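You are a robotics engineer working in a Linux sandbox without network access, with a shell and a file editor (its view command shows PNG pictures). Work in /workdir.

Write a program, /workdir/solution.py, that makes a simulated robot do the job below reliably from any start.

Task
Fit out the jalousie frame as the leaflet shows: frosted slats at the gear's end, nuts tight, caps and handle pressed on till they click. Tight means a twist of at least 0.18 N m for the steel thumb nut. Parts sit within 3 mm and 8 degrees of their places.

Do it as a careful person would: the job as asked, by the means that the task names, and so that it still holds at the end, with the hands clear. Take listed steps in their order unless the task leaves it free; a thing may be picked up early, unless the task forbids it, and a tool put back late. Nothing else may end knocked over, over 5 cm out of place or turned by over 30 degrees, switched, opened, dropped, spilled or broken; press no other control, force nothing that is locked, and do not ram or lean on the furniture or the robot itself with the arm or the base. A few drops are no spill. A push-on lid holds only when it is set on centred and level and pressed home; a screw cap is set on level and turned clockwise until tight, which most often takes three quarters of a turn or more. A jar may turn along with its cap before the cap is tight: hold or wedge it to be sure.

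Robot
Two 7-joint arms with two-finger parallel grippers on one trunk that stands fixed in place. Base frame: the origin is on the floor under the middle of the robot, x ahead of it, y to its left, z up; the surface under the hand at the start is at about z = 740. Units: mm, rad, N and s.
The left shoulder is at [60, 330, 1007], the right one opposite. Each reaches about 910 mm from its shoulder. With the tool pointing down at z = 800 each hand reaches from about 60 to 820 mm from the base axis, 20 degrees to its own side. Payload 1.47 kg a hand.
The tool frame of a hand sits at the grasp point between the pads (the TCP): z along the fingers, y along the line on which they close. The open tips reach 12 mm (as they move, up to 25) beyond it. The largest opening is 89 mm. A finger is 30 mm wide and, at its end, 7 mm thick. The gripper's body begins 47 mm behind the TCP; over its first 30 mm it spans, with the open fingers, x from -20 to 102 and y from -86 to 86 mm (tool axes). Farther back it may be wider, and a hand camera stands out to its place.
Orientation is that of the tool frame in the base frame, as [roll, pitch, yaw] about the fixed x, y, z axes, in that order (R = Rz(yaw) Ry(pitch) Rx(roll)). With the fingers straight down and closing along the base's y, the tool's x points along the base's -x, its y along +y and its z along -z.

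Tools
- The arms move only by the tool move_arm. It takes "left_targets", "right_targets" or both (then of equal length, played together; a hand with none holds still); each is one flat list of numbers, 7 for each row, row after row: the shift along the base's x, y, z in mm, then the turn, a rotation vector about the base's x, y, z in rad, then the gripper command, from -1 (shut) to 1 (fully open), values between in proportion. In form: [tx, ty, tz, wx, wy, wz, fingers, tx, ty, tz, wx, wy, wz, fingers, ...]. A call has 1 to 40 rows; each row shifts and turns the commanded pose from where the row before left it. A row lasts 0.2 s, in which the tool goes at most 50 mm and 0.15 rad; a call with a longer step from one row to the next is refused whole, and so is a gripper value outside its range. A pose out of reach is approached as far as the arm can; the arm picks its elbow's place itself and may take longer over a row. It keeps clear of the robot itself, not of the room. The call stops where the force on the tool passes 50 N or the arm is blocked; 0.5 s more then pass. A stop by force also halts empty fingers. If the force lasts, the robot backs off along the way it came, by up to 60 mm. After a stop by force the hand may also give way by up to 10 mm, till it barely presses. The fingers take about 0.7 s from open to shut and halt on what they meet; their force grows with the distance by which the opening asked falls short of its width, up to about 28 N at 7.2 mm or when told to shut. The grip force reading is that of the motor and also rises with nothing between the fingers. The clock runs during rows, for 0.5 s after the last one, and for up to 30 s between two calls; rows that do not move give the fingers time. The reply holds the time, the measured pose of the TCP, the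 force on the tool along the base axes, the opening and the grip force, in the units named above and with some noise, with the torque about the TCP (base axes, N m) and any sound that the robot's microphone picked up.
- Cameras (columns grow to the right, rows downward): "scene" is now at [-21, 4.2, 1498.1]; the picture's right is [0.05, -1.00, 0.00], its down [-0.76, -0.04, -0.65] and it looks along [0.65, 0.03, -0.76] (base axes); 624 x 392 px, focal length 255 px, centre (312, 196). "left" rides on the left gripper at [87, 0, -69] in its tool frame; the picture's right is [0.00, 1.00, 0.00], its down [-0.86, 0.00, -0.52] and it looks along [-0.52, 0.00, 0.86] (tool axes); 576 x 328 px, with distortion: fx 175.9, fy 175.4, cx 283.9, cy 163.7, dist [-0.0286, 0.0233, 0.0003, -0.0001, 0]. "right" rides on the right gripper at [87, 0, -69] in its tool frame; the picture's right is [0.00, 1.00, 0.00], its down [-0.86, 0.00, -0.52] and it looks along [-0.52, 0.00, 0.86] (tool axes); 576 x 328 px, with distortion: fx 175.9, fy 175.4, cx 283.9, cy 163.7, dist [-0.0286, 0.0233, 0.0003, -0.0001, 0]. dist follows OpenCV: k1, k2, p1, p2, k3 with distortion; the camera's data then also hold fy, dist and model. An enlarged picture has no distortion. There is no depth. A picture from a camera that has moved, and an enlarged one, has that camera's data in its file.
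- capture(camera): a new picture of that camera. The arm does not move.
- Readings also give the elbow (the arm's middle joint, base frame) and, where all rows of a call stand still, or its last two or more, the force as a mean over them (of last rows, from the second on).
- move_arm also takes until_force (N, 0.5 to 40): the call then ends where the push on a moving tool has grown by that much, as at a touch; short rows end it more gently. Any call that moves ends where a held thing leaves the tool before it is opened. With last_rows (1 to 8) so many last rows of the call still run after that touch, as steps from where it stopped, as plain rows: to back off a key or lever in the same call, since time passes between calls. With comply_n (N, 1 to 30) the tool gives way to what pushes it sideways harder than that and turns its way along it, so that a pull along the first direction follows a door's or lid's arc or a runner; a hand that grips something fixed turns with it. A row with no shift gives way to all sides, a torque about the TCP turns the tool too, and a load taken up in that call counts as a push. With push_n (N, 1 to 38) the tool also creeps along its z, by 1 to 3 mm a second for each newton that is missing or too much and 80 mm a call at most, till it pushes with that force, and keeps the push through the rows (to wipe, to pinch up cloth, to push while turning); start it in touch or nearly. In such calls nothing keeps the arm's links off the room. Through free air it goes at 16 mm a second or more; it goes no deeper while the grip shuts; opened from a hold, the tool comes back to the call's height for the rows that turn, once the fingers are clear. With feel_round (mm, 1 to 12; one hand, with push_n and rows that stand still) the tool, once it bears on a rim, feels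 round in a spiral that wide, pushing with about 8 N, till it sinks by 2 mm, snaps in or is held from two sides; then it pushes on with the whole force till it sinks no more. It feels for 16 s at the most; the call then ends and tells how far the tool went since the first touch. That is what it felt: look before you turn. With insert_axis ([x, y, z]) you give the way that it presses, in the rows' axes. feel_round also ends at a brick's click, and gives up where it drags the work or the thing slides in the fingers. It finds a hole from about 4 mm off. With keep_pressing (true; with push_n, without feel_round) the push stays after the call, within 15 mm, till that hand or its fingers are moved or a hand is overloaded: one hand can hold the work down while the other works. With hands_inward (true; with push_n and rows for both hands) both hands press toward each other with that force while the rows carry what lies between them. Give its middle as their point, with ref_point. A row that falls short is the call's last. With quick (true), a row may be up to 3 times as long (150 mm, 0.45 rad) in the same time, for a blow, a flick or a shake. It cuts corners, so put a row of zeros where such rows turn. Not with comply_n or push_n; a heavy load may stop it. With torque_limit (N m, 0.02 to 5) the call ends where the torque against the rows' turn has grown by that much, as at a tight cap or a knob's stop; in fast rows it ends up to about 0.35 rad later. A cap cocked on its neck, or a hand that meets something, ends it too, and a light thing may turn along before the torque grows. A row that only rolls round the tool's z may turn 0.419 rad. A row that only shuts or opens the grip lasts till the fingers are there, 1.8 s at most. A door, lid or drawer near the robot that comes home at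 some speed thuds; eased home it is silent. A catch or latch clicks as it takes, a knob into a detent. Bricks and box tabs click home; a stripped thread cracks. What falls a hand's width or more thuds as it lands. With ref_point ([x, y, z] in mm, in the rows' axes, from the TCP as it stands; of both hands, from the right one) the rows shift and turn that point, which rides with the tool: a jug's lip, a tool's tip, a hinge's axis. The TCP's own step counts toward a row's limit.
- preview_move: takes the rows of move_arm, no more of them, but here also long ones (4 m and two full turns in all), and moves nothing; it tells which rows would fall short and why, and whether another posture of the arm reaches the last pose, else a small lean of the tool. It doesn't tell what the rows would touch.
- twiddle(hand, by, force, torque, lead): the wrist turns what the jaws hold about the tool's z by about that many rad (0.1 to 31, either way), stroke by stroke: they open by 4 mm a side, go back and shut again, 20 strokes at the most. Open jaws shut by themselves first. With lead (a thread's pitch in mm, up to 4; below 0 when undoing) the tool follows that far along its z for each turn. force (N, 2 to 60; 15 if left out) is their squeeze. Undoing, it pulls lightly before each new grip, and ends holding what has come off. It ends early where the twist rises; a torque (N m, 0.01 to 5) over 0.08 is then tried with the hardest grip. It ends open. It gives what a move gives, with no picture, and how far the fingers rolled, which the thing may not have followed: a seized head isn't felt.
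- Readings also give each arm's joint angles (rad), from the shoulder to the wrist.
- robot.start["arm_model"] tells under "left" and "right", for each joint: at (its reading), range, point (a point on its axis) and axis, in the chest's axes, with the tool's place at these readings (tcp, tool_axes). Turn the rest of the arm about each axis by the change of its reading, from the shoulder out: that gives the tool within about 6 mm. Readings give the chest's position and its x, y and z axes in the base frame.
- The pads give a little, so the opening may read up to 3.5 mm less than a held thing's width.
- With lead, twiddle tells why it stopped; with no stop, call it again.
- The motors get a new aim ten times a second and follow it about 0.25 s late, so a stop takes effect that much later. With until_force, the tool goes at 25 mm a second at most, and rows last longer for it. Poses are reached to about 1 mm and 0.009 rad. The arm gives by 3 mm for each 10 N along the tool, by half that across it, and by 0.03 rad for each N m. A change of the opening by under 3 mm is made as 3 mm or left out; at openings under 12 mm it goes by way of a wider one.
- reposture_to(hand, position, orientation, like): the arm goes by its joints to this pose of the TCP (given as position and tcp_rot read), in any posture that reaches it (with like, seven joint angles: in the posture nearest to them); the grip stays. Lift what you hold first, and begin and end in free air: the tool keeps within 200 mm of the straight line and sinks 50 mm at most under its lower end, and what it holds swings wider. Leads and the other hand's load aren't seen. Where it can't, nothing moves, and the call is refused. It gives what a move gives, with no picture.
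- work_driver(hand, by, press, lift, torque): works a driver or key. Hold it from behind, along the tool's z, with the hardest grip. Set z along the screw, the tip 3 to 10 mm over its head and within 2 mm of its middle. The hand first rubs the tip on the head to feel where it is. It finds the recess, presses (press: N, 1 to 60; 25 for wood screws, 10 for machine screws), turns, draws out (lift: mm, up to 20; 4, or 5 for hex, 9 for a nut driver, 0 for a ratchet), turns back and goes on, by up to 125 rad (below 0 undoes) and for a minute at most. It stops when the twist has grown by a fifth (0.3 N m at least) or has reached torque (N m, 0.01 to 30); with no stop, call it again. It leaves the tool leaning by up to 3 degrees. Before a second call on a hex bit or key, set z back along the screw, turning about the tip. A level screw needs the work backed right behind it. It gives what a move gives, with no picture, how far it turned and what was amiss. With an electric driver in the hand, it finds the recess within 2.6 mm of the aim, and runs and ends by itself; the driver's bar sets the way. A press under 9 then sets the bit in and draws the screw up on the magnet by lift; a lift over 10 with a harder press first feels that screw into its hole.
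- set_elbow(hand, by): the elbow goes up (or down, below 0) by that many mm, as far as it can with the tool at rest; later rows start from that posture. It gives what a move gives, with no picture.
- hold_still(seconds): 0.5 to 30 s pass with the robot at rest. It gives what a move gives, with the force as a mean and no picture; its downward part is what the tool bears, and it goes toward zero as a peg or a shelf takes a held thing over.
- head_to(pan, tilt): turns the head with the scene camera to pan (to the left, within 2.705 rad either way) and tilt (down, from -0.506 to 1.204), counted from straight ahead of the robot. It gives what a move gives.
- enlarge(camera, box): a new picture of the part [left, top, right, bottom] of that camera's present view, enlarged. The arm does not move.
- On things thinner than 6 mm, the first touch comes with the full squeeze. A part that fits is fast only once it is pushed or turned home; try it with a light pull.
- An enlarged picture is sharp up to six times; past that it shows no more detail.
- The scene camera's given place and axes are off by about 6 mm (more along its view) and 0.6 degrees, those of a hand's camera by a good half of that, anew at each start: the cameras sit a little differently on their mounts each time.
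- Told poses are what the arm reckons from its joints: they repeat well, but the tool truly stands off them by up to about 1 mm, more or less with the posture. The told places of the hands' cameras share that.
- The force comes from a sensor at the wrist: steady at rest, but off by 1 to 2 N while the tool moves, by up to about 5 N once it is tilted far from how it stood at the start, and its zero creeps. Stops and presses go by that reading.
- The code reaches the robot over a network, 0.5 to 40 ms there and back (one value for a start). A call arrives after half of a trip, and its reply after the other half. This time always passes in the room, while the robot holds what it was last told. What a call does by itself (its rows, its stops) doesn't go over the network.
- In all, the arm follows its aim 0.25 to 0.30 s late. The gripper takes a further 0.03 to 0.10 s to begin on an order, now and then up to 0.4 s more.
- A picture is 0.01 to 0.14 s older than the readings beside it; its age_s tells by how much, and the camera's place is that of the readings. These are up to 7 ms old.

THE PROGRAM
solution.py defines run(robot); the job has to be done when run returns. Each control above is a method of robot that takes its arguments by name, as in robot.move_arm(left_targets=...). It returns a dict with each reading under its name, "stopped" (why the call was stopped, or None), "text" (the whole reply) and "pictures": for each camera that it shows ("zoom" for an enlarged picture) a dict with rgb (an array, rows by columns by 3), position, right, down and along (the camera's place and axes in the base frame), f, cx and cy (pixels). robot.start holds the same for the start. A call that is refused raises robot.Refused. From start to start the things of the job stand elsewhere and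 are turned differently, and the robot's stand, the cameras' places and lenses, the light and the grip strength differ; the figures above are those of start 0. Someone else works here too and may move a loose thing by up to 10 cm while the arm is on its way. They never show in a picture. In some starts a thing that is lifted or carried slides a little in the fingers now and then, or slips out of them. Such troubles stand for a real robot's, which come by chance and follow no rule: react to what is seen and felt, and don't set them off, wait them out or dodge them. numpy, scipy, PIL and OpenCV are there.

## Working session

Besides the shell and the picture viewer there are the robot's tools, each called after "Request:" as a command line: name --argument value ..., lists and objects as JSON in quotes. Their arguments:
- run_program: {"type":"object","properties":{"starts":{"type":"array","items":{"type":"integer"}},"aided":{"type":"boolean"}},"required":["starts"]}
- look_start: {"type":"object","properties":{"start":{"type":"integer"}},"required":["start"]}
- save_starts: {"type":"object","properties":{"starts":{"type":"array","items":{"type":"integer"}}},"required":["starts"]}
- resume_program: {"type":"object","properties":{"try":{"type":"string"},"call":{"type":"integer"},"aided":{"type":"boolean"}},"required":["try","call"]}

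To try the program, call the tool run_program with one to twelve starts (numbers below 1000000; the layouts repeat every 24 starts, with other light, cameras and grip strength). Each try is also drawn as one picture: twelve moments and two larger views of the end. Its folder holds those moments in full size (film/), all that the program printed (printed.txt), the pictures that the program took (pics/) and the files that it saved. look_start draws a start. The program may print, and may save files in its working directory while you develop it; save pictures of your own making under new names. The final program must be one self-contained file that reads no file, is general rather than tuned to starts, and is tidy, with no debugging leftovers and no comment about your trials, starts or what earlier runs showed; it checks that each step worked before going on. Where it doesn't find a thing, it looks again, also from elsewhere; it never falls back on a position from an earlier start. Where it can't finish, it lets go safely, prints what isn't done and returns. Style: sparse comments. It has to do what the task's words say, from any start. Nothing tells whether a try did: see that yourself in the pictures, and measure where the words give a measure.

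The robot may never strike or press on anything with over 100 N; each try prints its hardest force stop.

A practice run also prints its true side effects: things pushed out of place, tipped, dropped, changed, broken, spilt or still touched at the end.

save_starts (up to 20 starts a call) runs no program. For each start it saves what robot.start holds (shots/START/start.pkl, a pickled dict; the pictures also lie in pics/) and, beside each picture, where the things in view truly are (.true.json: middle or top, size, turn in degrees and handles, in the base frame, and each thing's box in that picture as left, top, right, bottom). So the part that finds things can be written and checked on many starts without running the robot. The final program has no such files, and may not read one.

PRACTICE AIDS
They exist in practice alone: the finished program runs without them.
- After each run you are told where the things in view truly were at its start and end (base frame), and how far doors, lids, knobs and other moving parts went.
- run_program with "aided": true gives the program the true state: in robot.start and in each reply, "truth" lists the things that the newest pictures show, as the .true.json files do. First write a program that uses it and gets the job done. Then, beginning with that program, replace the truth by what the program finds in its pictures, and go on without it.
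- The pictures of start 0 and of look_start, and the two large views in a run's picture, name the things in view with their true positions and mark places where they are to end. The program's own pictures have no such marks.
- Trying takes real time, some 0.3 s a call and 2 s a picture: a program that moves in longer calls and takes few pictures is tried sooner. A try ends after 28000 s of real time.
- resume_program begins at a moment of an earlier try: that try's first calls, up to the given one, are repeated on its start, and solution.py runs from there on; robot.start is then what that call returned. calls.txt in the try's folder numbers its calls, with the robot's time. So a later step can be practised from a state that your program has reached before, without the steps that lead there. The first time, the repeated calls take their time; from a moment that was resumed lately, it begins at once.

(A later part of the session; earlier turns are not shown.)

Request:
run_program --starts '[0,4,5,17]' --aided true

```text
start 0: the program ran to its end; ended at 230 s after 143 calls; force stops 0; side effects: none; picture: runs/017_start0/film.png
truly, at the start (base frame, mm): frosted glass slat middle [623.0, 419.0, 789.0], turned -92.0 degrees; frosted glass slat middle [723.0, 416.0, 789.0], turned -92.0 degrees; green glass slat middle [573.0, 420.0, 789.0], turned -92.0 degrees; green glass slat middle [673.0, 418.0, 789.0], turned -92.0 degrees; link bar middle [625.0, -187.0, 760.0], turned -86.0 degrees; link bar middle [629.0, -239.0, 760.0], turned -86.0 degrees; worm spindle middle [726.0, -412.0, 768.0], turned -57.0 degrees; gear housing middle [794.0, -238.0, 758.0], turned -139.0 degrees; keeper cap middle [555.0, -296.0, 758.0], turned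 -86.0 degrees; keeper cap middle [513.0, -299.0, 758.0], turned -86.0 degrees; keeper cap middle [651.0, -465.0, 749.0], turned 167.0 degrees; keeper cap middle [487.0, -453.0, 749.0], turned -136.0 degrees; steel thumb nut middle [598.0, -293.0, 765.0], turned -86.0 degrees; steel thumb nut middle [695.0, -326.0, 760.0], turned -20.0 degrees; tee handle middle [894.0, -311.0, 750.0], turned 169.0 degrees
truly, at the end (base frame, mm): frosted glass slat middle [623.0, 419.0, 789.0], turned -92.0 degrees; frosted glass slat middle [723.0, 416.0, 789.0], turned -92.0 degrees; green glass slat middle [573.0, 420.0, 789.0], turned -92.0 degrees; green glass slat middle [673.0, 418.0, 789.0], turned -92.0 degrees; link bar middle [655.0, -71.0, 784.0], turned -90.0 degrees; link bar middle [629.0, -239.0, 760.0], turned -86.0 degrees; worm spindle middle [570.0, -125.0, 776.0], turned -57.0 degrees; gear housing middle [570.0, -125.0, 773.0], turned -90.0 degrees; keeper cap middle [555.0, -296.0, 758.0], turned -86.0 degrees; keeper cap middle [513.0, -299.0, 758.0], turned -86.0 degrees; keeper cap middle [651.0, -465.0, 749.0], turned 167.0 degrees; keeper cap middle [409.0, -515.0, 749.0], turned -133.0 degrees; steel thumb nut middle [598.0, -293.0, 765.0], turned -86.0 degrees; steel thumb nut middle [695.0, -326.0, 760.0], turned -20.0 degrees; tee handle middle [894.0, -311.0, 750.0], turned 169.0 degrees

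start 4: the program ran to its end; ended at 460 s after 307 calls; force stops 0; side effects: none; picture: runs/017_start4/film.png
truly, at the start (base frame, mm): frosted glass slat middle [635.0, 336.0, 789.0], turned -80.0 degrees; frosted glass slat middle [734.0, 352.0, 789.0], turned -80.0 degrees; green glass slat middle [586.0, 327.0, 789.0], turned -80.0 degrees; green glass slat middle [685.0, 344.0, 789.0], turned -80.0 degrees; link bar middle [685.0, -321.0, 760.0], turned -86.0 degrees; link bar middle [685.0, -369.0, 760.0], turned -90.0 degrees; worm spindle middle [613.0, -284.0, 751.0], turned -2.0 degrees; gear housing middle [913.0, -404.0, 753.0], turned -7.0 degrees; keeper cap middle [607.0, -420.0, 758.0], turned -90.0 degrees; keeper cap middle [490.0, -436.0, 749.0], turned -5.0 degrees; keeper cap middle [549.0, -526.0, 749.0], turned 102.0 degrees; keeper cap middle [427.0, -376.0, 749.0], turned 179.0 degrees; steel thumb nut middle [650.0, -420.0, 765.0], turned -90.0 degrees; steel thumb nut middle [641.0, -515.0, 751.0], turned -1.0 degrees; tee handle middle [677.0, -568.0, 750.0], turned 175.0 degrees
truly, at the end (base frame, mm): frosted glass slat middle [635.0, 336.0, 789.0], turned -80.0 degrees; frosted glass slat middle [734.0, 352.0, 789.0], turned -80.0 degrees; green glass slat middle [586.0, 327.0, 789.0], turned -80.0 degrees; green glass slat middle [685.0, 344.0, 789.0], turned -80.0 degrees; link bar middle [656.0, -170.0, 784.0], turned -90.0 degrees; link bar middle [685.0, -369.0, 760.0], turned -90.0 degrees; worm spindle middle [596.0, -232.0, 769.0], turned -40.0 degrees; gear housing middle [949.0, -483.0, 753.0], turned -14.0 degrees; keeper cap middle [607.0, -420.0, 758.0], turned -90.0 degrees;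 keeper cap middle [565.0, -170.0, 798.0], turned 145.0 degrees; keeper cap middle [549.0, -526.0, 749.0], turned 102.0 degrees; keeper cap middle [745.0, -170.0, 798.0], turned 150.0 degrees; steel thumb nut middle [650.0, -420.0, 765.0], turned -90.0 degrees; steel thumb nut middle [641.0, -515.0, 751.0], turned -1.0 degrees; tee handle middle [648.0, -202.0, 748.0], turned 44.0 degrees

start 5: the program ran to its end; ended at 540 s after 348 calls; force stops 0; side effects: none; picture: runs/017_start5/film.png
truly, at the start (base frame, mm): frosted glass slat middle [588.0, 405.0, 789.0], turned -77.0 degrees; frosted glass slat middle [686.0, 427.0, 789.0], turned -77.0 degrees; green glass slat middle [540.0, 394.0, 789.0], turned -77.0 degrees; green glass slat middle [637.0, 416.0, 789.0], turned -77.0 degrees; link bar middle [696.0, -233.0, 760.0], turned -89.0 degrees; link bar middle [697.0, -285.0, 760.0], turned -89.0 degrees; worm spindle middle [871.0, -402.0, 749.0], turned -89.0 degrees; gear housing middle [722.0, -145.0, 753.0], turned -121.0 degrees; keeper cap middle [608.0, -364.0, 758.0], turned 156.0 degrees; keeper cap middle [578.0, -338.0, 758.0], turned -89.0 degrees; keeper cap middle [539.0, -476.0, 749.0], turned 74.0 degrees; keeper cap middle [439.0, -370.0, 749.0], turned 28.0 degrees; steel thumb nut middle [660.0, -365.0, 760.0], turned 9.0 degrees; steel thumb nut middle [670.0, -457.0, 751.0], turned 23.0 degrees; tee handle middle [777.0, -395.0, 757.0], turned 98.0 degrees; fittings board middle [697.0, -311.0, 751.0], turned -89.0 degrees
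truly, at the end (base frame, mm): frosted glass slat middle [588.0, 405.0, 789.0], turned -77.0 degrees; frosted glass slat middle [686.0, 427.0, 789.0], turned -77.0 degrees; green glass slat middle [540.0, 394.0, 789.0], turned -77.0 degrees; green glass slat middle [637.0, 416.0, 789.0], turned -77.0 degrees; link bar middle [656.0, -71.0, 784.0], turned -90.0 degrees; link bar middle [697.0, -285.0, 760.0], turned -89.0 degrees; worm spindle middle [571.0, -125.0, 776.0], turned 165.0 degrees; gear housing middle [571.0, -125.0, 773.0], turned -91.0 degrees; keeper cap middle [608.0, -364.0, 758.0], turned 156.0 degrees; keeper cap middle [578.0, -338.0, 758.0], turned -89.0 degrees; keeper cap middle [565.0, -70.0, 798.0], turned 104.0 degrees; keeper cap middle [745.0, -70.0, 799.0], turned 129.0 degrees; steel thumb nut middle [661.0, -369.0, 760.0], turned -47.0 degrees; steel thumb nut middle [670.0, -457.0, 751.0], turned 23.0 degrees; tee handle middle [494.0, -485.0, 748.0], turned 0.0 degrees

start 17: the program ran to its end; ended at 497 s after 289 calls; force stops 0; side effects: none; picture: runs/017_start17/film.png
truly, at the start (base frame, mm): frosted glass slat middle [603.0, 509.0, 789.0], turned -117.0 degrees; frosted glass slat middle [691.0, 463.0, 789.0], turned -117.0 degrees; green glass slat middle [558.0, 532.0, 789.0], turned -117.0 degrees; green glass slat middle [647.0, 486.0, 789.0], turned -117.0 degrees; link bar middle [702.0, -105.0, 760.0], turned -90.0 degrees; link bar middle [702.0, -157.0, 760.0], turned -90.0 degrees; worm spindle middle [435.0, -237.0, 768.0], turned 124.0 degrees; gear housing middle [882.0, -361.0, 753.0], turned -123.0 degrees; keeper cap middle [623.0, -208.0, 758.0], turned -90.0 degrees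; keeper cap middle [556.0, -181.0, 747.0], turned -96.0 degrees; keeper cap middle [504.0, -225.0, 749.0], turned -152.0 degrees; keeper cap middle [487.0, -359.0, 749.0], turned -13.0 degrees; steel thumb nut middle [666.0, -208.0, 765.0], turned -90.0 degrees; steel thumb nut middle [649.0, -335.0, 751.0], turned -154.0 degrees; tee handle middle [774.0, -223.0, 759.0], turned -165.0 degrees; slat holder middle [625.0, 497.0, 761.0], turned -117.0 degrees
truly, at the end (base frame, mm): frosted glass slat middle [603.0, 509.0, 789.0], turned -117.0 degrees; frosted glass slat middle [691.0, 463.0, 789.0], turned -117.0 degrees; green glass slat middle [558.0, 532.0, 789.0], turned -117.0 degrees; green glass slat middle [647.0, 486.0, 789.0], turned -117.0 degrees; link bar middle [655.0, 31.0, 784.0], turned -90.0 degrees; link bar middle [702.0, -157.0, 760.0], turned -90.0 degrees; worm spindle middle [570.0, -25.0, 776.0], turned 166.0 degrees; gear housing middle [570.0, -25.0, 773.0], turned -90.0 degrees; keeper cap middle [623.0, -208.0, 758.0], turned -90.0 degrees; keeper cap middle [565.0, 30.0, 798.0], turned 111.0 degrees; keeper cap middle [504.0, -225.0, 749.0], turned -152.0 degrees; keeper cap middle [745.0, 30.0, 799.0], turned 91.0 degrees; steel thumb nut middle [666.0, -208.0, 765.0], turned -90.0 degrees; steel thumb nut middle [649.0, -335.0, 751.0], turned -154.0 degrees; tee handle middle [570.0, -25.0, 806.0], turned -89.0 degrees
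```

```bash
cd /workdir && for s in 0 4; do echo "#### $s"; cut -c1-260 runs/017_start$s/log.txt; done
```

```text
#### 0
[  65.8] frames [653.57  74.12 739.82] [654.53  75.13 740.02] [ 0.99 -4.58 -5.57 -0.    0.    0.  ] [ 2.08  1.13 -2.03  0.   -0.   -0.  ] [ 0.7  -1.19 -4.39  0.   -0.   -0.01] [832.36  85.83 739.99]
[  65.8] ===== bar 0 -145 cpu 4
[  72.9] examine bar 0.83 [ 624.67 -186.98  761.12] 2.5018892500626353
[  72.9] plan bar right final cost 3.5 leans 0/0 w 18 slack 18/11 [ 0.   0.  21.1] [0. 0. 1.] [654.4  -69.87 806.62] [-0.  0. -1.]
[  78.9] hover 0.8 [ 0.41 -0.28 -0.  ] [ 0.01 -0.06 -0.04]
[  84.7] grip 18.0 18 [-0.26  0.47  0.28] [0.3 0.  0.3]
[  93.0] held 0.66 [-0.02  0.18  0.23] -0.3 18.0
[  98.0] down 0 [-0.45 -0.12  0.  ] [ 0.59 -0.19  0.63] [-0.1 -0.3  0.3] 18.0
[ 103.7] check 0.62 [-0.01 -0.08  0.07] [ 0.08 -0.01 -0.09]
[ 103.7] ===== cap 90 -145 cpu 7
[ 113.5] examine cap 0.86 [ 487.01 -452.85  749.19] 0.35849347511826235
[ 113.5] plan cap right final cost 3.6 leans 10/10 w 15 slack 18/11 [ 7.    0.   21.08] [0. 0. 4.] [739.11 -79.09 821.56] [ 0.09  0.15 -0.98]
[ 124.8] hover 0.01 [0.31 0.33 0.  ] [ 0.   -0.01  0.  ]
[ 124.8] TROUBLE the cap is no longer there
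[ 124.8] ===== cap -90 -145 cpu 16
[ 132.8] examine cap 0.01 [ 506.24 -472.62  756.91] 84.99015108934903
[ 132.8] TROUBLE the cap is not where it was
[ 132.8] ===== spindle -85.0 -200.0 cpu 17
[ 140.6] examine spindle 0.74 [ 725.81 -411.91  769.25] 0.26876391264472493
[ 140.6] plan spindle right final cost 1.4 leans 0/0 w 18 slack 18/11 [ 0.   0.  19.1] [ 0.  0. -2.] [ 569.35 -124.8   793.12] [-0.  0. -1.]
[ 146.6] hover 0.8 [ 0.81 -0.26  0.04] [0.16 0.07 0.  ]
[ 154.0] grip 17.6 18 [0.16 0.22 0.11] [ 0.4 -0.2  1. ]
[ 161.3] held 0.67 [ 0.23  0.04 -0.24] -0.5 17.6
[ 166.3] down 0 [-0.15  0.13  0.  ] [ 0.51 -0.36  1.13] [ 1.2 -0.2  0.3] 17.6
[ 171.2] check 0.72 [-0.11 -0.51  0.56] [ 0.07 -0.15  0.  ]
[ 171.2] ===== housing -85.0 -200.0 cpu 20
[ 178.2] examine housing 0.59 [ 793.58 -237.42  759.08] 8.46099991856765
[ 178.2] plan housing right final cost 1.9 leans 12/20 w 34 slack 18/11 [ 0.   -0.   16.52] [0. 0. 6.] [ 565.35 -128.79  795.04] [ 0.24  0.24 -0.94]
[ 185.2] hover 0.58 [ 0.3  -0.12 -0.07] [-0.08 -0.08 -0.  ]
[ 192.3] grip 34.4 34 [ 0.26  0.68 -0.81] [-0.2 -0.4  0.6]
[ 200.0] held 0.67 [-0.21  0.31 -0.67] 0.3 34.4
[ 207.2] down 0 [ 0.    0.52 -0.  ] [ 0.66 -0.27  0.03] [0.2 0.1 0.1] 34.4
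[ 212.0] check 0.62 [ 0.28  0.11 -0.05] [ 0.27  0.05 -0.06]
[ 212.0] ===== handle -85.0 -200.0 cpu 25
[ 220.2] examine handle 0.7 [ 894.   -310.83  750.42] 112.22898664925634
[ 220.2] TROUBLE there is no way to grip the handle
#### 4
[  64.9] frames [655.29 -24.06 740.03] [654.8  -25.34 739.96] [-0.49 -2.3   4.19 -0.    0.    0.  ] [-1.38  3.6  -3.86 -0.    0.   -0.  ] [ 1.52 -2.34 -0.73  0.    0.   -0.01] [852.48 -91.45 740.  ]
[  64.9] ===== bar 0 -145 cpu 4
[  71.6] examine bar 0.82 [ 684.81 -321.34  760.33] 1.3651850997558281
[  71.6] plan bar right final cost 3.5 leans 0/0 w 18 slack 18/11 [ 0.   0.  21.1] [0. 0. 1.] [ 654.76 -170.34  806.56] [-0. -0. -1.]
[  77.4] hover 0.78 [-0.33 -0.24  0.02] [-0.    0.01 -0.06]
[  83.2] grip 17.9 18 [ 0.02 -0.02 -0.05] [0.5 0.  0.3]
[  89.6] held 0.59 [ 0.09 -0.35  1.8 ] 1.1 17.9
[  94.6] down 0 [-0.09 -0.32  0.  ] [1.05 0.23 1.7 ] [-1.9 -0.3  1.7] 17.9
[  99.2] check 0.54 [ 0.01  0.1  -0.05] [-0.1  -0.07  0.36]
[  99.2] ===== cap 90 -145 cpu 7
[ 108.8] examine cap 0.79 [ 426.52 -376.57  749.57] 0.38135356212025184
[ 108.8] plan cap right final cost 3.0 leans 10/10 w 15 slack 18/11 [ 0.    0.   21.08] [0. 0. 1.] [ 744.76 -174.02  819.72] [ 0.    0.17 -0.98]
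[ 119.3] hover 0.82 [ 0.21  0.25 -0.02] [0.04 0.02 0.  ]
[ 125.9] grip 15.2 15 [-0.06 -0.09  0.19] [0.5 0.  0.1]
[ 134.5] held 0.63 [ 0.17  0.   -0.43] -0.4 15.2
[ 139.5] down 0 [0.22 0.1  0.  ] [ 0.22 -0.06  1.46] [0.6 0.9 0.6] 15.2
[ 144.9] check 0.78 [-0.11 -0.01  1.52] [ 0.07 -0.02  0.  ]
[ 152.8] touch [-0.11  0.06  1.61] [ 0.2 -0.1  0.4] [ 0.09  0.   -1.  ]
[ 154.9] press 15 [0.49 0.46 1.21] [-7.9 -1.2 15.2] 0
    < move_arm {'push_n': 22, 'insert_axis': [0, 0, -1]} | t: 157.0 / heard: snap
[ 157.0] press 22 [0.09 0.76 0.01] [-11.5  -2.   21.7] 1
[ 160.3] check 0.81 [0.01 0.03 0.63] [ 0.    0.16 -0.  ]
[ 160.3] ===== cap -90 -145 cpu 16
[ 170.4] examine cap 0.82 [ 489.24 -436.11  749.58] 0.4388450815880103
[ 170.4] plan cap right final cost 2.4 leans 0/0 w 15 slack 18/11 [ 0.    0.   19.08] [0. 0. 1.] [ 564.76 -170.31  818.04] [-0. -0. -1.]
[ 175.9] hover 0.82 [ 0.07  0.13 -0.01] [0.01 0.05 0.  ]
[ 182.1] grip 15.2 15 [ 0.17 -0.12 -0.14] [0.1 0.1 0.3]
[ 190.5] held 0.69 [-0.35 -0.16 -0.39] -0.3 15.2
[ 195.1] down 0 [ 0.15 -0.07  0.  ] [0.03 0.03 1.71] [0.4 0.2 0. ] 15.2
[ 199.8] check 0.75 [ 0.16 -0.02  1.35] [-0.04  0.04  0.  ]
[ 208.3] touch [ 0.14 -0.29  1.28] [0.1 0.  0.3] [ 0.  0. -1.]
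    < move_arm {'push_n': 15, 'insert_axis': [0, 0, -1]} | t: 210.5 / heard: snap
[ 210.5] press 15 [0.54 0.01 0.08] [-6.9 -2.5 14.8] 1
[ 213.7] check 0.77 [0.   0.22 0.02] [-0.11  0.07  0.  ]
[ 213.7] ===== spindle -85.0 -200.0 cpu 20
[ 221.0] examine spindle 0.55 [ 612.64 -284.17  751.02] 80.8629403511495
[ 221.0] plan spindle right final cost 9.9 leans 61/20 w 18 slack 18/11 [-11.    0.   21.1] [ 0.  0. -2.] [ 569.75 -207.76  790.03] [-0.   -0.34 -0.94]
[ 233.8] hover 0.61 [ 0.25 -0.    0.02] [-0.02 -0.   -0.01]
[ 240.0] grip 17.3 18 [-0.75  0.17  0.19] [1.2 0.  0.4]
[ 248.5] held 0.55 [-0.18 -0.02  0.59] -1.2 17.3
[ 253.4] down 0 [ 0.11 -0.16  0.  ] [0.49 0.21 0.76] [0.3 0.2 0.2] 17.3
[ 258.1] check 0.67 [0.18 0.05 0.16] [0.27 0.12 0.  ]
[ 258.1] ===== housing -85.0 -200.0 cpu 26
[ 266.9] examine housing 0.54 [ 912.38 -404.18  753.6 ] 0.4755970080414722
[ 266.9] plan housing right final cost 6.4 leans 35/35 w 34 slack 18/11 [ 7.    0.   19.52] [0. 0. 6.] [ 569.74 -242.24  791.43] [ 0.    0.57 -0.82]
[ 275.7] hover 0.1 [-0.11 -0.45 -0.  ] [ 0.02  0.01 -0.44]
[ 275.7] TROUBLE the housing is no longer there
[ 275.7] ===== handle -85.0 -200.0 cpu 29
[ 285.6] examine handle 0.55 [ 676.32 -568.72  749.2 ] 114.68104816526204
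[ 285.6] plan handle right stage cost 8.3 leans 0/23 w 48 slack 18/11 [ 7.    0.   20.52] [0.  0.  8.5] [388.83  58.21 769.44] [-0.34  0.2  -0.92]
[ 298.5] hover 0.61 [0.33 0.67 0.16] [ 0.43 -0.02 -0.43]
[ 304.7] grip 48.0 48 [-0.18  0.65  0.12] [0.3 0.5 0. ]
[ 315.0] held 0.72 [ 0.22 -0.28  1.02] -1.9 48.0
[ 318.8] set down [0.25 0.05 1.13]
[ 329.7] examine handle 0.66 [394.68  56.19 748.31] 92.2459645055242
[ 329.7] plan handle right stage cost 10.4 leans 4/5 w 32 slack 18/11 [ 0.    0.   20.65] [0. 0. 0.] [392.91  54.47 768.68] [ 0.09  0.01 -1.  ]
[ 337.9] hover 0.58 [ 0.23 -0.07  0.04] [ 0.01 -0.07 -0.92]
[ 344.1] grip 32.0 32 [ 0.4  -0.3   0.55] [0.2 0.4 0.3]
[ 349.0] held 0.64 [-0.07 -0.31  0.3 ] -0.1 32.0
[ 353.2] set down [ 0.15 -0.22  0.4 ]
[ 363.6] examine handle 0.69 [395.6   55.34 748.69] 93.39736374336988
[ 363.6] plan handle right stage cost 11.0 leans 7/5 w 32 slack 18/11 [-0.    0.   20.65] [0. 0. 0.] [392.91  54.47 768.68] [ 0.09  0.01 -1.  ]
[ 371.9] hover 0.58 [ 0.3   0.15 -0.07] [ 0.01 -0.08  1.33]
[ 378.1] grip 31.7 32 [ 0.24 -0.09 -0.23] [0.1 0.1 0.2]
[ 382.7] held 0.69 [-0.39 -0.36 -0.6 ] 1.5 31.7
[ 387.0] set down [-0.38 -0.32  0.03]
[ 397.4] examine handle 0.71 [394.05  54.5  748.69] 92.94326970845731
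[ 397.4] plan handle right final cost 13.0 leans 44/50 w 16 slack 7/11 [11.    0.   21.09] [ 0.  0. -9.] [ 546.51 -225.3   801.09] [ 0.77 -0.   -0.64]
[ 404.5] hover 0.62 [ 0.11 -0.21  0.05] [0.11 0.07 0.13]
[ 410.9] grip 16.3 16 [-0.    0.38  0.22] [0.  0.2 0.4]
[ 421.1] held 0.68 [ 0.19 -0.01  1.45] 0.5 16.3
[ 426.4] down 0 [ 0.03  0.32 -0.  ] [ 0.55 -0.16  2.85] [0.6 0.  0.8] 16.3
[ 431.2] check 0.01 [ 0.   -0.    3.18] [-0.02 -0.05  0.43]
[ 442.3] touch [ 0.46 -0.39 -8.42] [0.2 0.5 0.2] [ 0.  0. -1.]
[ 444.4] press 15 [  0.06  -0.39 -56.52] [0.  0.2 0.1] 0
[ 446.6] press 22 [  0.26  -0.29 -60.02] [-10.6  -1.9  22. ] 0
[ 448.7] press 30 [  0.26  -0.29 -60.02] [-14.7  -2.8  29.9] 0
[ 450.9] press 38 [  0.26  -0.29 -60.02] [-18.8  -3.7  37.7] 0
[ 456.5] check 0.04 [-0.01 -0.02 11.37] [-0.03 -0.05  0.49]
```

```bash
cd /workdir && for s in 5 17; do echo "#### $s"; cut -c1-260 runs/017_start$s/log.txt | sed -n '/===== cap/,$p'; done
```

```text
#### 5
[ 108.9] ===== cap 90 -145 cpu 7
[ 117.3] examine cap 0.87 [ 439.44 -369.86  749.01] 0.05305946112906678
[ 117.3] plan cap right final cost 3.7 leans 10/10 w 15 slack 18/11 [ 7.    0.   21.08] [0. 0. 4.] [740.16 -79.07 821.62] [ 0.09  0.15 -0.98]
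[ 130.0] hover 0.85 [-0.43  0.11 -0.01] [0.03 0.01 0.  ]
[ 136.2] grip 14.8 15 [ 0.05 -0.31 -0.14] [0. 0. 0.]
[ 144.6] held 0.66 [ 0.22 -0.13 -0.07] -0.2 14.8
[ 149.7] down 0 [-0.04 -0.02 -0.  ] [0.2  0.04 1.13] [0.3 0.4 0.2] 14.8
[ 154.5] check 0.82 [ 0.12 -0.06  0.78] [ 0.    0.05 -0.  ]
[ 161.6] touch [0.01 0.12 1.83] [0.4 0.4 0.3] [ 0.25  0.07 -0.97]
[ 163.8] press 15 [0.71 0.72 1.33] [-6.2 -2.7 15.4] 0
[ 165.9] press 22 [1.21 0.62 0.83] [-10.3  -3.9  22. ] 0
[ 168.1] press 30 [1.51 0.82 0.63] [-14.   -5.5  30.7] 0
[ 170.3] press 38 [2.51 1.12 0.53] [-17.7  -7.1  38.2] 0
[ 173.7] check 0.0 [0. 0. 0.] [0. 0. 0.]
[ 173.7] ===== cap -90 -145 cpu 17
[ 182.1] examine cap 0.86 [ 539.35 -475.91  749.55] 0.16773078910435904
[ 182.1] plan cap right final cost 2.5 leans 0/0 w 15 slack 18/11 [ 0.    0.   19.08] [0. 0. 1.] [565.45 -69.76 818.16] [ 0.  0. -1.]
[ 187.9] hover 0.81 [-0.22  0.05 -0.02] [-0.03  0.02 -0.  ]
[ 194.3] grip 15.1 15 [-0.44  0.05  0.39] [0.1 0.6 0.1]
[ 202.3] held 0.74 [ 0.13 -0.1  -0.51] -0.6 15.1
[ 207.9] down 0 [-0.17  0.03 -0.  ] [-0.13  0.34  1.45] [-0.3  0.1 -0.1] 15.1
[ 212.8] check 0.81 [-0.07  0.02  0.98] [-0.01 -0.06 -0.  ]
[ 221.6] touch [0.45 0.16 1.37] [-0.1  0.6 -0.2] [ 0.  0. -1.]
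[ 223.8] press 15 [0.85 0.16 0.97] [-5.8 -3.4 15.2] 0
[ 226.0] press 22 [1.15 0.56 0.67] [-9.  -4.6 21.8] 0
    < move_arm {'push_n': 30, 'insert_axis': [0, 0, -1]} | t: 228.1 / heard: snap
[ 228.1] press 30 [ 0.85  0.56 -0.23] [-12.8  -6.9  29.3] 1
[ 231.5] check 0.82 [-0.01  0.08  0.23] [ 0.02 -0.01  0.  ]
[ 231.5] ===== spindle -85.0 -200.0 cpu 22
[ 238.5] examine spindle 0.44 [ 862.66 -401.56  748.81] 89.89104855465338
[ 238.5] plan spindle right stage cost 13.3 leans 30/30 w 18 slack 18/11 [-11.    0.   21.1] [ 0.  0. -2.] [ 495.52 -483.84  772.67] [ 0.25  0.43 -0.87]
[ 248.1] hover 0.43 [-0.17  0.08 -0.07] [-0.    0.02  0.19]
[ 254.5] grip 17.3 18 [-0.22  0.17  0.49] [ 0.5 -0.7  1.3]
[ 261.4] held 0.49 [-0.19 -0.54 -0.54] 0.7 17.3
[ 266.0] set down [ 0.3   0.09 -0.8 ]
[ 278.6] examine spindle 0.58 [ 500.03 -476.91  748.38] 90.1997447746578
[ 278.6] plan spindle right stage cost 10.0 leans 0/0 w 18 slack 18/11 [-0.   0.  19.1] [ 0.  0. -2.] [ 495.04 -482.69  768.  ] [-0.  0. -1.]
[ 287.9] hover 0.67 [-0.36 -0.03  0.04] [ 0.02 -0.01 -0.06]
[ 294.2] grip 17.3 18 [ 0.01 -0.08  0.27] [ 0.2  0.4 -0.4]
[ 301.6] held 0.61 [ 0.39 -0.29  0.82] 0.7 17.3
[ 306.1] set down [ 0.25 -0.17  0.25]
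[ 317.7] examine spindle 0.58 [ 495.6  -483.78  748.81] 88.25421947266301
[ 317.7] plan spindle right final cost 7.9 leans 63/25 w 8 slack 18/11 [-11.     0.    20.87] [ 0.  0. 16.] [ 586.67 -115.38  806.34] [-0.37 -0.21 -0.91]
[ 327.4] hover 0.65 [-0.14 -0.51  0.  ] [ 0.21 -0.    0.04]
[ 334.1] grip 7.6 8 [ 0.69  0.24 -0.31] [-0.2  0.5 -0.6]
[ 344.1] held 0.63 [0.06 0.16 0.03] 1.7 7.6
[ 349.5] down 0 [-0.05 -0.2  -0.  ] [-0.05 -0.24 -0.03] [-0.5 -0.1  0.3] 7.6
[ 354.3] check 0.77 [-0.01  0.08 -0.55] [-0.17  0.08 -0.  ]
[ 354.3] ===== housing -85.0 -200.0 cpu 40
[ 362.6] examine housing 0.7 [ 722.58 -144.34  753.5 ] 0.05252629499974346
[ 362.6] plan housing right final cost 1.4 leans 0/0 w 34 slack 18/11 [ 0.    0.   16.52] [0. 0. 6.] [ 570.39 -124.76  796.09] [ 0.  0. -1.]
[ 369.7] hover 0.69 [-0.26 -0.06 -0.11] [-0.05 -0.06  0.08]
[ 376.1] grip 34.4 34 [ 0.1   0.29 -0.4 ] [-0.5  0.4 -0.7]
[ 383.2] held 0.71 [-0.1  -0.07  0.02] -0.2 34.4
[ 390.6] down 0 [-0.15 -0.33 -0.  ] [ 0.54  0.56 -0.17] [-0.8  0.  -0.6] 34.4
[ 395.4] check 0.69 [ 0.28 -0.12 -0.76] [ 0.03 -0.04 -0.57]
[ 395.4] ===== handle -85.0 -200.0 cpu 45
[ 402.4] examine handle 0.75 [ 777.27 -394.73  756.1 ] 91.58927440172285
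[ 402.4] plan handle right stage cost 10.1 leans 9/8 w 48 slack 18/11 [-7.    0.   20.52] [0.  0.  8.5] [ 495.04 -497.26  769.11] [-0.   -0.14 -0.99]
[ 412.5] hover 0.71 [-1.    0.03  0.05] [-0.13  0.02 -1.17]
[ 418.7] grip 48.4 48 [0.24 0.17 0.53] [-0.3  0.2 -0.5]
[ 424.9] held 0.7 [ 0.35 -0.64  1.82] -0.3 48.4
[ 429.1] set down [ 0.01 -0.51  0.78]
[ 440.6] examine handle 0.65 [ 495.42 -484.49  747.52] 93.37390333249809
[ 440.6] plan handle right stage cost 8.9 leans 5/3 w 48 slack 18/11 [ 0.    0.   20.52] [0.  0.  8.5] [ 495.04 -492.11  768.31] [-0.   -0.05 -1.  ]
[ 448.3] hover 0.68 [-0.09  0.89  0.06] [-0.11  0.09 -0.73]
[ 454.5] grip 48.4 48 [-0.11  0.47  0.18] [-0.4  0.2 -0.2]
[ 459.1] held 0.69 [-0.02 -1.04  0.57] 1.1 48.4
[ 463.5] set down [0.14 0.5  0.2 ]
[ 475.0] examine handle 0.64 [ 496.19 -484.05  747.78] 92.87254497311912
[ 475.0] plan handle right stage cost 11.0 leans 4/5 w 32 slack 18/11 [ 0.    0.   20.65] [0. 0. 0.] [ 493.24 -485.41  768.68] [ 0.09  0.03 -1.  ]
[ 483.1] hover 0.64 [-0.14  0.28  0.01] [ 0.    0.03 -0.29]
[ 489.4] grip 31.7 32 [ 0.09 -0.11  0.92] [-0.2  0.4 -0.3]
[ 494.1] held 0.69 [-0.89 -0.09 -1.22] -1.7 31.7
[ 498.7] set down [ 0.12  0.25 -1.23]
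[ 509.4] examine handle 0.64 [ 494.91 -484.47  747.7 ] 92.99933574273746
[ 509.4] plan handle right stage cost 11.0 leans 4/5 w 32 slack 18/11 [ 0.    0.   20.65] [0. 0. 0.] [ 496.84 -485.41  768.68] [-0.09  0.03 -1.  ]
[ 517.2] hover 0.62 [-0.45  0.06 -0.  ] [-0.09 -0.05 -0.26]
[ 523.2] grip 31.7 32 [-0.23  0.05  0.1 ] [ 0.2  0.5 -0.2]
[ 527.7] held 0.67 [-0.7  -0.15 -0.16] 0.7 31.7
[ 532.3] set down [-0.02  0.16 -0.67]
#### 17
[ 151.2] ===== cap 90 -145 cpu 7
[ 161.4] examine cap 0.66 [ 487.37 -358.45  749.14] 0.3892753660939925
[ 161.4] plan cap right final cost 5.3 leans 15/15 w 15 slack 18/11 [ 7.    0.   21.08] [0. 0. 4.] [739.97  19.71 820.65] [ 0.13  0.22 -0.97]
[ 176.1] hover 0.82 [-0.24 -0.09 -0.  ] [-0.01  0.06 -0.  ]
[ 182.4] grip 15.1 15 [-0.01 -0.1  -0.19] [ 0.5 -0.3  0. ]
[ 191.1] held 0.66 [-0.07 -0.13 -0.19] 0.1 15.1
[ 195.8] down 0 [-0.64 -0.37 -0.  ] [0.26 0.16 1.55] [ 0.  -0.3  0.2] 15.1
[ 200.4] check 0.76 [-0.1   0.04  0.8 ] [-0.05 -0.05 -0.  ]
[ 206.6] touch [-0.25  0.46  3.03] [ 0.5 -0.4  0.3] [ 0.37  0.21 -0.91]
[ 208.7] press 15 [1.15 0.76 2.63] [-5.8 -3.5 14.6] 0
[ 210.9] press 22 [1.35 1.36 1.83] [-9.5 -5.8 22.6] 0
[ 213.0] press 30 [2.25 1.66 1.63] [-12.2  -6.7  29.9] 0
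[ 215.1] press 38 [2.75 1.86 1.53] [-16.7  -9.2  38.2] 0
[ 218.4] check 0.0 [0. 0. 0.] [0. 0. 0.]
[ 218.4] ===== cap -90 -145 cpu 20
[ 226.4] examine cap 0.69 [ 556.72 -180.98  747.79] 89.31795004387695
[ 226.4] plan cap right final cost 8.5 leans 59/30 w 15 slack 18/11 [-11.     0.    21.08] [0. 0. 4.] [566.09   9.98 814.86] [-0.    0.5  -0.87]
[ 231.2] hover 0.7 [0.4  0.24 0.02] [0.   0.03 0.03]
[ 237.2] grip 14.8 15 [0.27 0.71 0.32] [ 0.4 -0.6 -0.7]
[ 247.7] held 0.69 [0.4  0.52 0.72] -1.4 14.8
[ 253.0] down 0 [-0.25  0.79  0.  ] [0.05 0.14 1.76] [ 0.1 -0.3  0.7] 14.8
[ 257.6] check 0.77 [0.07 0.01 2.03] [ 0.12 -0.05  0.  ]
[ 265.1] touch [0.04 0.46 2.14] [ 0.3 -0.1  0.4] [ 0.  0. -1.]
    < move_arm {'push_n': 15, 'insert_axis': [0, 0, -1]} | t: 267.2 / heard: snap
[ 267.2] press 15 [0.54 1.06 0.64] [-6.6 -4.5 18.7] 1
[ 270.5] check 0.81 [0.01 0.08 0.54] [-0.28  0.07  0.  ]
[ 270.5] ===== spindle -85.0 -200.0 cpu 24
[ 280.1] examine spindle 0.75 [ 435.19 -236.78  768.  ] 0.07806279561048954
[ 280.1] plan spindle right final cost 1.6 leans 0/0 w 18 slack 18/11 [ 0.   0.  19.1] [ 0.  0. -2.] [571.14 -24.95 793.2 ] [ 0. -0. -1.]
[ 288.2] hover 0.78 [0.1  0.4  0.09] [ 0.02 -0.01  0.  ]
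[ 295.6] grip 17.6 18 [-0.18 -0.01  0.4 ] [ 0.1  0.  -0.1]
[ 303.1] held 0.65 [0.2  0.46 0.02] -0.4 17.6
[ 308.2] down 0 [-0.66  0.32  0.  ] [0.67 0.28 0.12] [0.3 0.2 0.2] 17.6
[ 312.9] check 0.77 [ 0.13  0.27 -0.57] [-0.24 -0.35  0.01]
[ 312.9] ===== housing -85.0 -200.0 cpu 27
[ 320.5] examine housing 0.56 [ 882.7  -360.45  754.09] 0.06866328408532679
[ 320.5] plan housing right final cost 3.1 leans 35/35 w 34 slack 18/11 [ 0.    0.   16.52] [0. 0. 6.] [562.94 -29.7  793.13] [ 0.5   0.29 -0.82]
[ 327.2] hover 0.6 [-0.5  -0.18 -0.13] [-0.15 -0.1   0.03]
[ 334.6] grip 34.4 34 [-0.1  -0.02  0.12] [ 1.1 -0.3  0. ]
[ 342.2] held 0.6 [  2.01   1.27 -15.59] -0.0 33.7
[ 347.8] down 0 [-0.68  0.43 -0.  ] [ 0.21 -0.26 18.48] [-0.7 -0.6  0.2] 33.7
[ 349.5] down 1 [-0.68  0.43 -0.  ] [-0.16 -0.66 12.48] [0.3 0.2 0.1] 7.9
[ 366.7] down 2 [-0.68  0.43 -0.  ] [-0.54 -1.66 10.32] [0.9 0.9 6.3] 7.6
[ 368.6] down 3 [-0.68  0.43 -0.  ] [-0.05 -0.75  9.98] [ 0.2 -0.5  0. ] 7.6
[ 385.7] down 4 [-0.68  0.43 -0.  ] [-0.61 -1.33  8.19] [ 1.1 -2.   7.8] 7.6
[ 390.2] held 0.52 [  2.98   0.37 -10.48] 9.1 7.6
[ 397.9] down 0 [-0.33  0.32 -0.  ] [ 0.25 -0.22 -2.15] [ 0.2 -0.5 -0.5] 7.6
[ 402.7] check 0.69 [ 0.1   0.42 -1.29] [ 0.29 -0.08 -0.02]
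[ 402.7] ===== handle -85.0 -200.0 cpu 32
[ 409.3] examine handle 0.7 [ 774.31 -222.67  758.49] 111.95384620971478
[ 409.3] plan handle right stage cost 15.0 leans 67/45 w 48 slack 7/11 [-11.     0.    20.52] [0.  0.  8.5] [ 555.95 -396.14  771.23] [-0.61  0.35 -0.71]
[ 421.4] hover 0.75 [ 0.62 -0.96 -0.06] [0.06 0.02 0.02]
[ 427.8] grip 50.4 48 [ 0.36  0.3  -0.23] [ 0.5 -0.2 -0.5]
[ 437.2] held 0.53 [-1.42 -0.33 -1.37] 4.2 49.7
[ 440.9] set down [ 0.46 -0.69  1.09]
[ 453.1] examine handle 0.61 [ 537.66 -387.33  755.62] 0.741836909001405
[ 453.1] plan handle right final cost 1.7 leans 0/0 w 48 slack 18/11 [ 0.    0.   19.02] [0.  0.  8.5] [571.14 -24.95 832.62] [ 0. -0. -1.]
[ 458.1] hover 0.72 [-0.59 -0.24 -0.01] [ 0.05  0.09 -0.05]
[ 463.7] grip 48.1 48 [-0.12  0.08 -0.43] [ 0.  -0.1  0.1]
[ 470.6] held 0.62 [ 0.29 -0.09  0.24] -0.7 48.1
[ 475.9] down 0 [-0.61 -0.29 -0.  ] [0.51 0.31 2.16] [-0.1  0.   0.4] 48.1
[ 480.5] check 0.66 [0.03 0.15 1.63] [-0.1  -0.12  0.1 ]
[ 487.4] touch [ 0.06 -0.05  3.54] [0.5 0.1 0.1] [ 0.  0. -1.]
    < move_arm {'push_n': 15, 'insert_axis': [0, 0, -1]} | t: 489.5 / heard: snap
[ 489.5] press 15 [2.36 0.95 2.54] [-1.9 -2.  14.6] 1
[ 492.7] check 0.65 [0.   0.05 0.29] [ 0.02 -0.2   0.64]
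```

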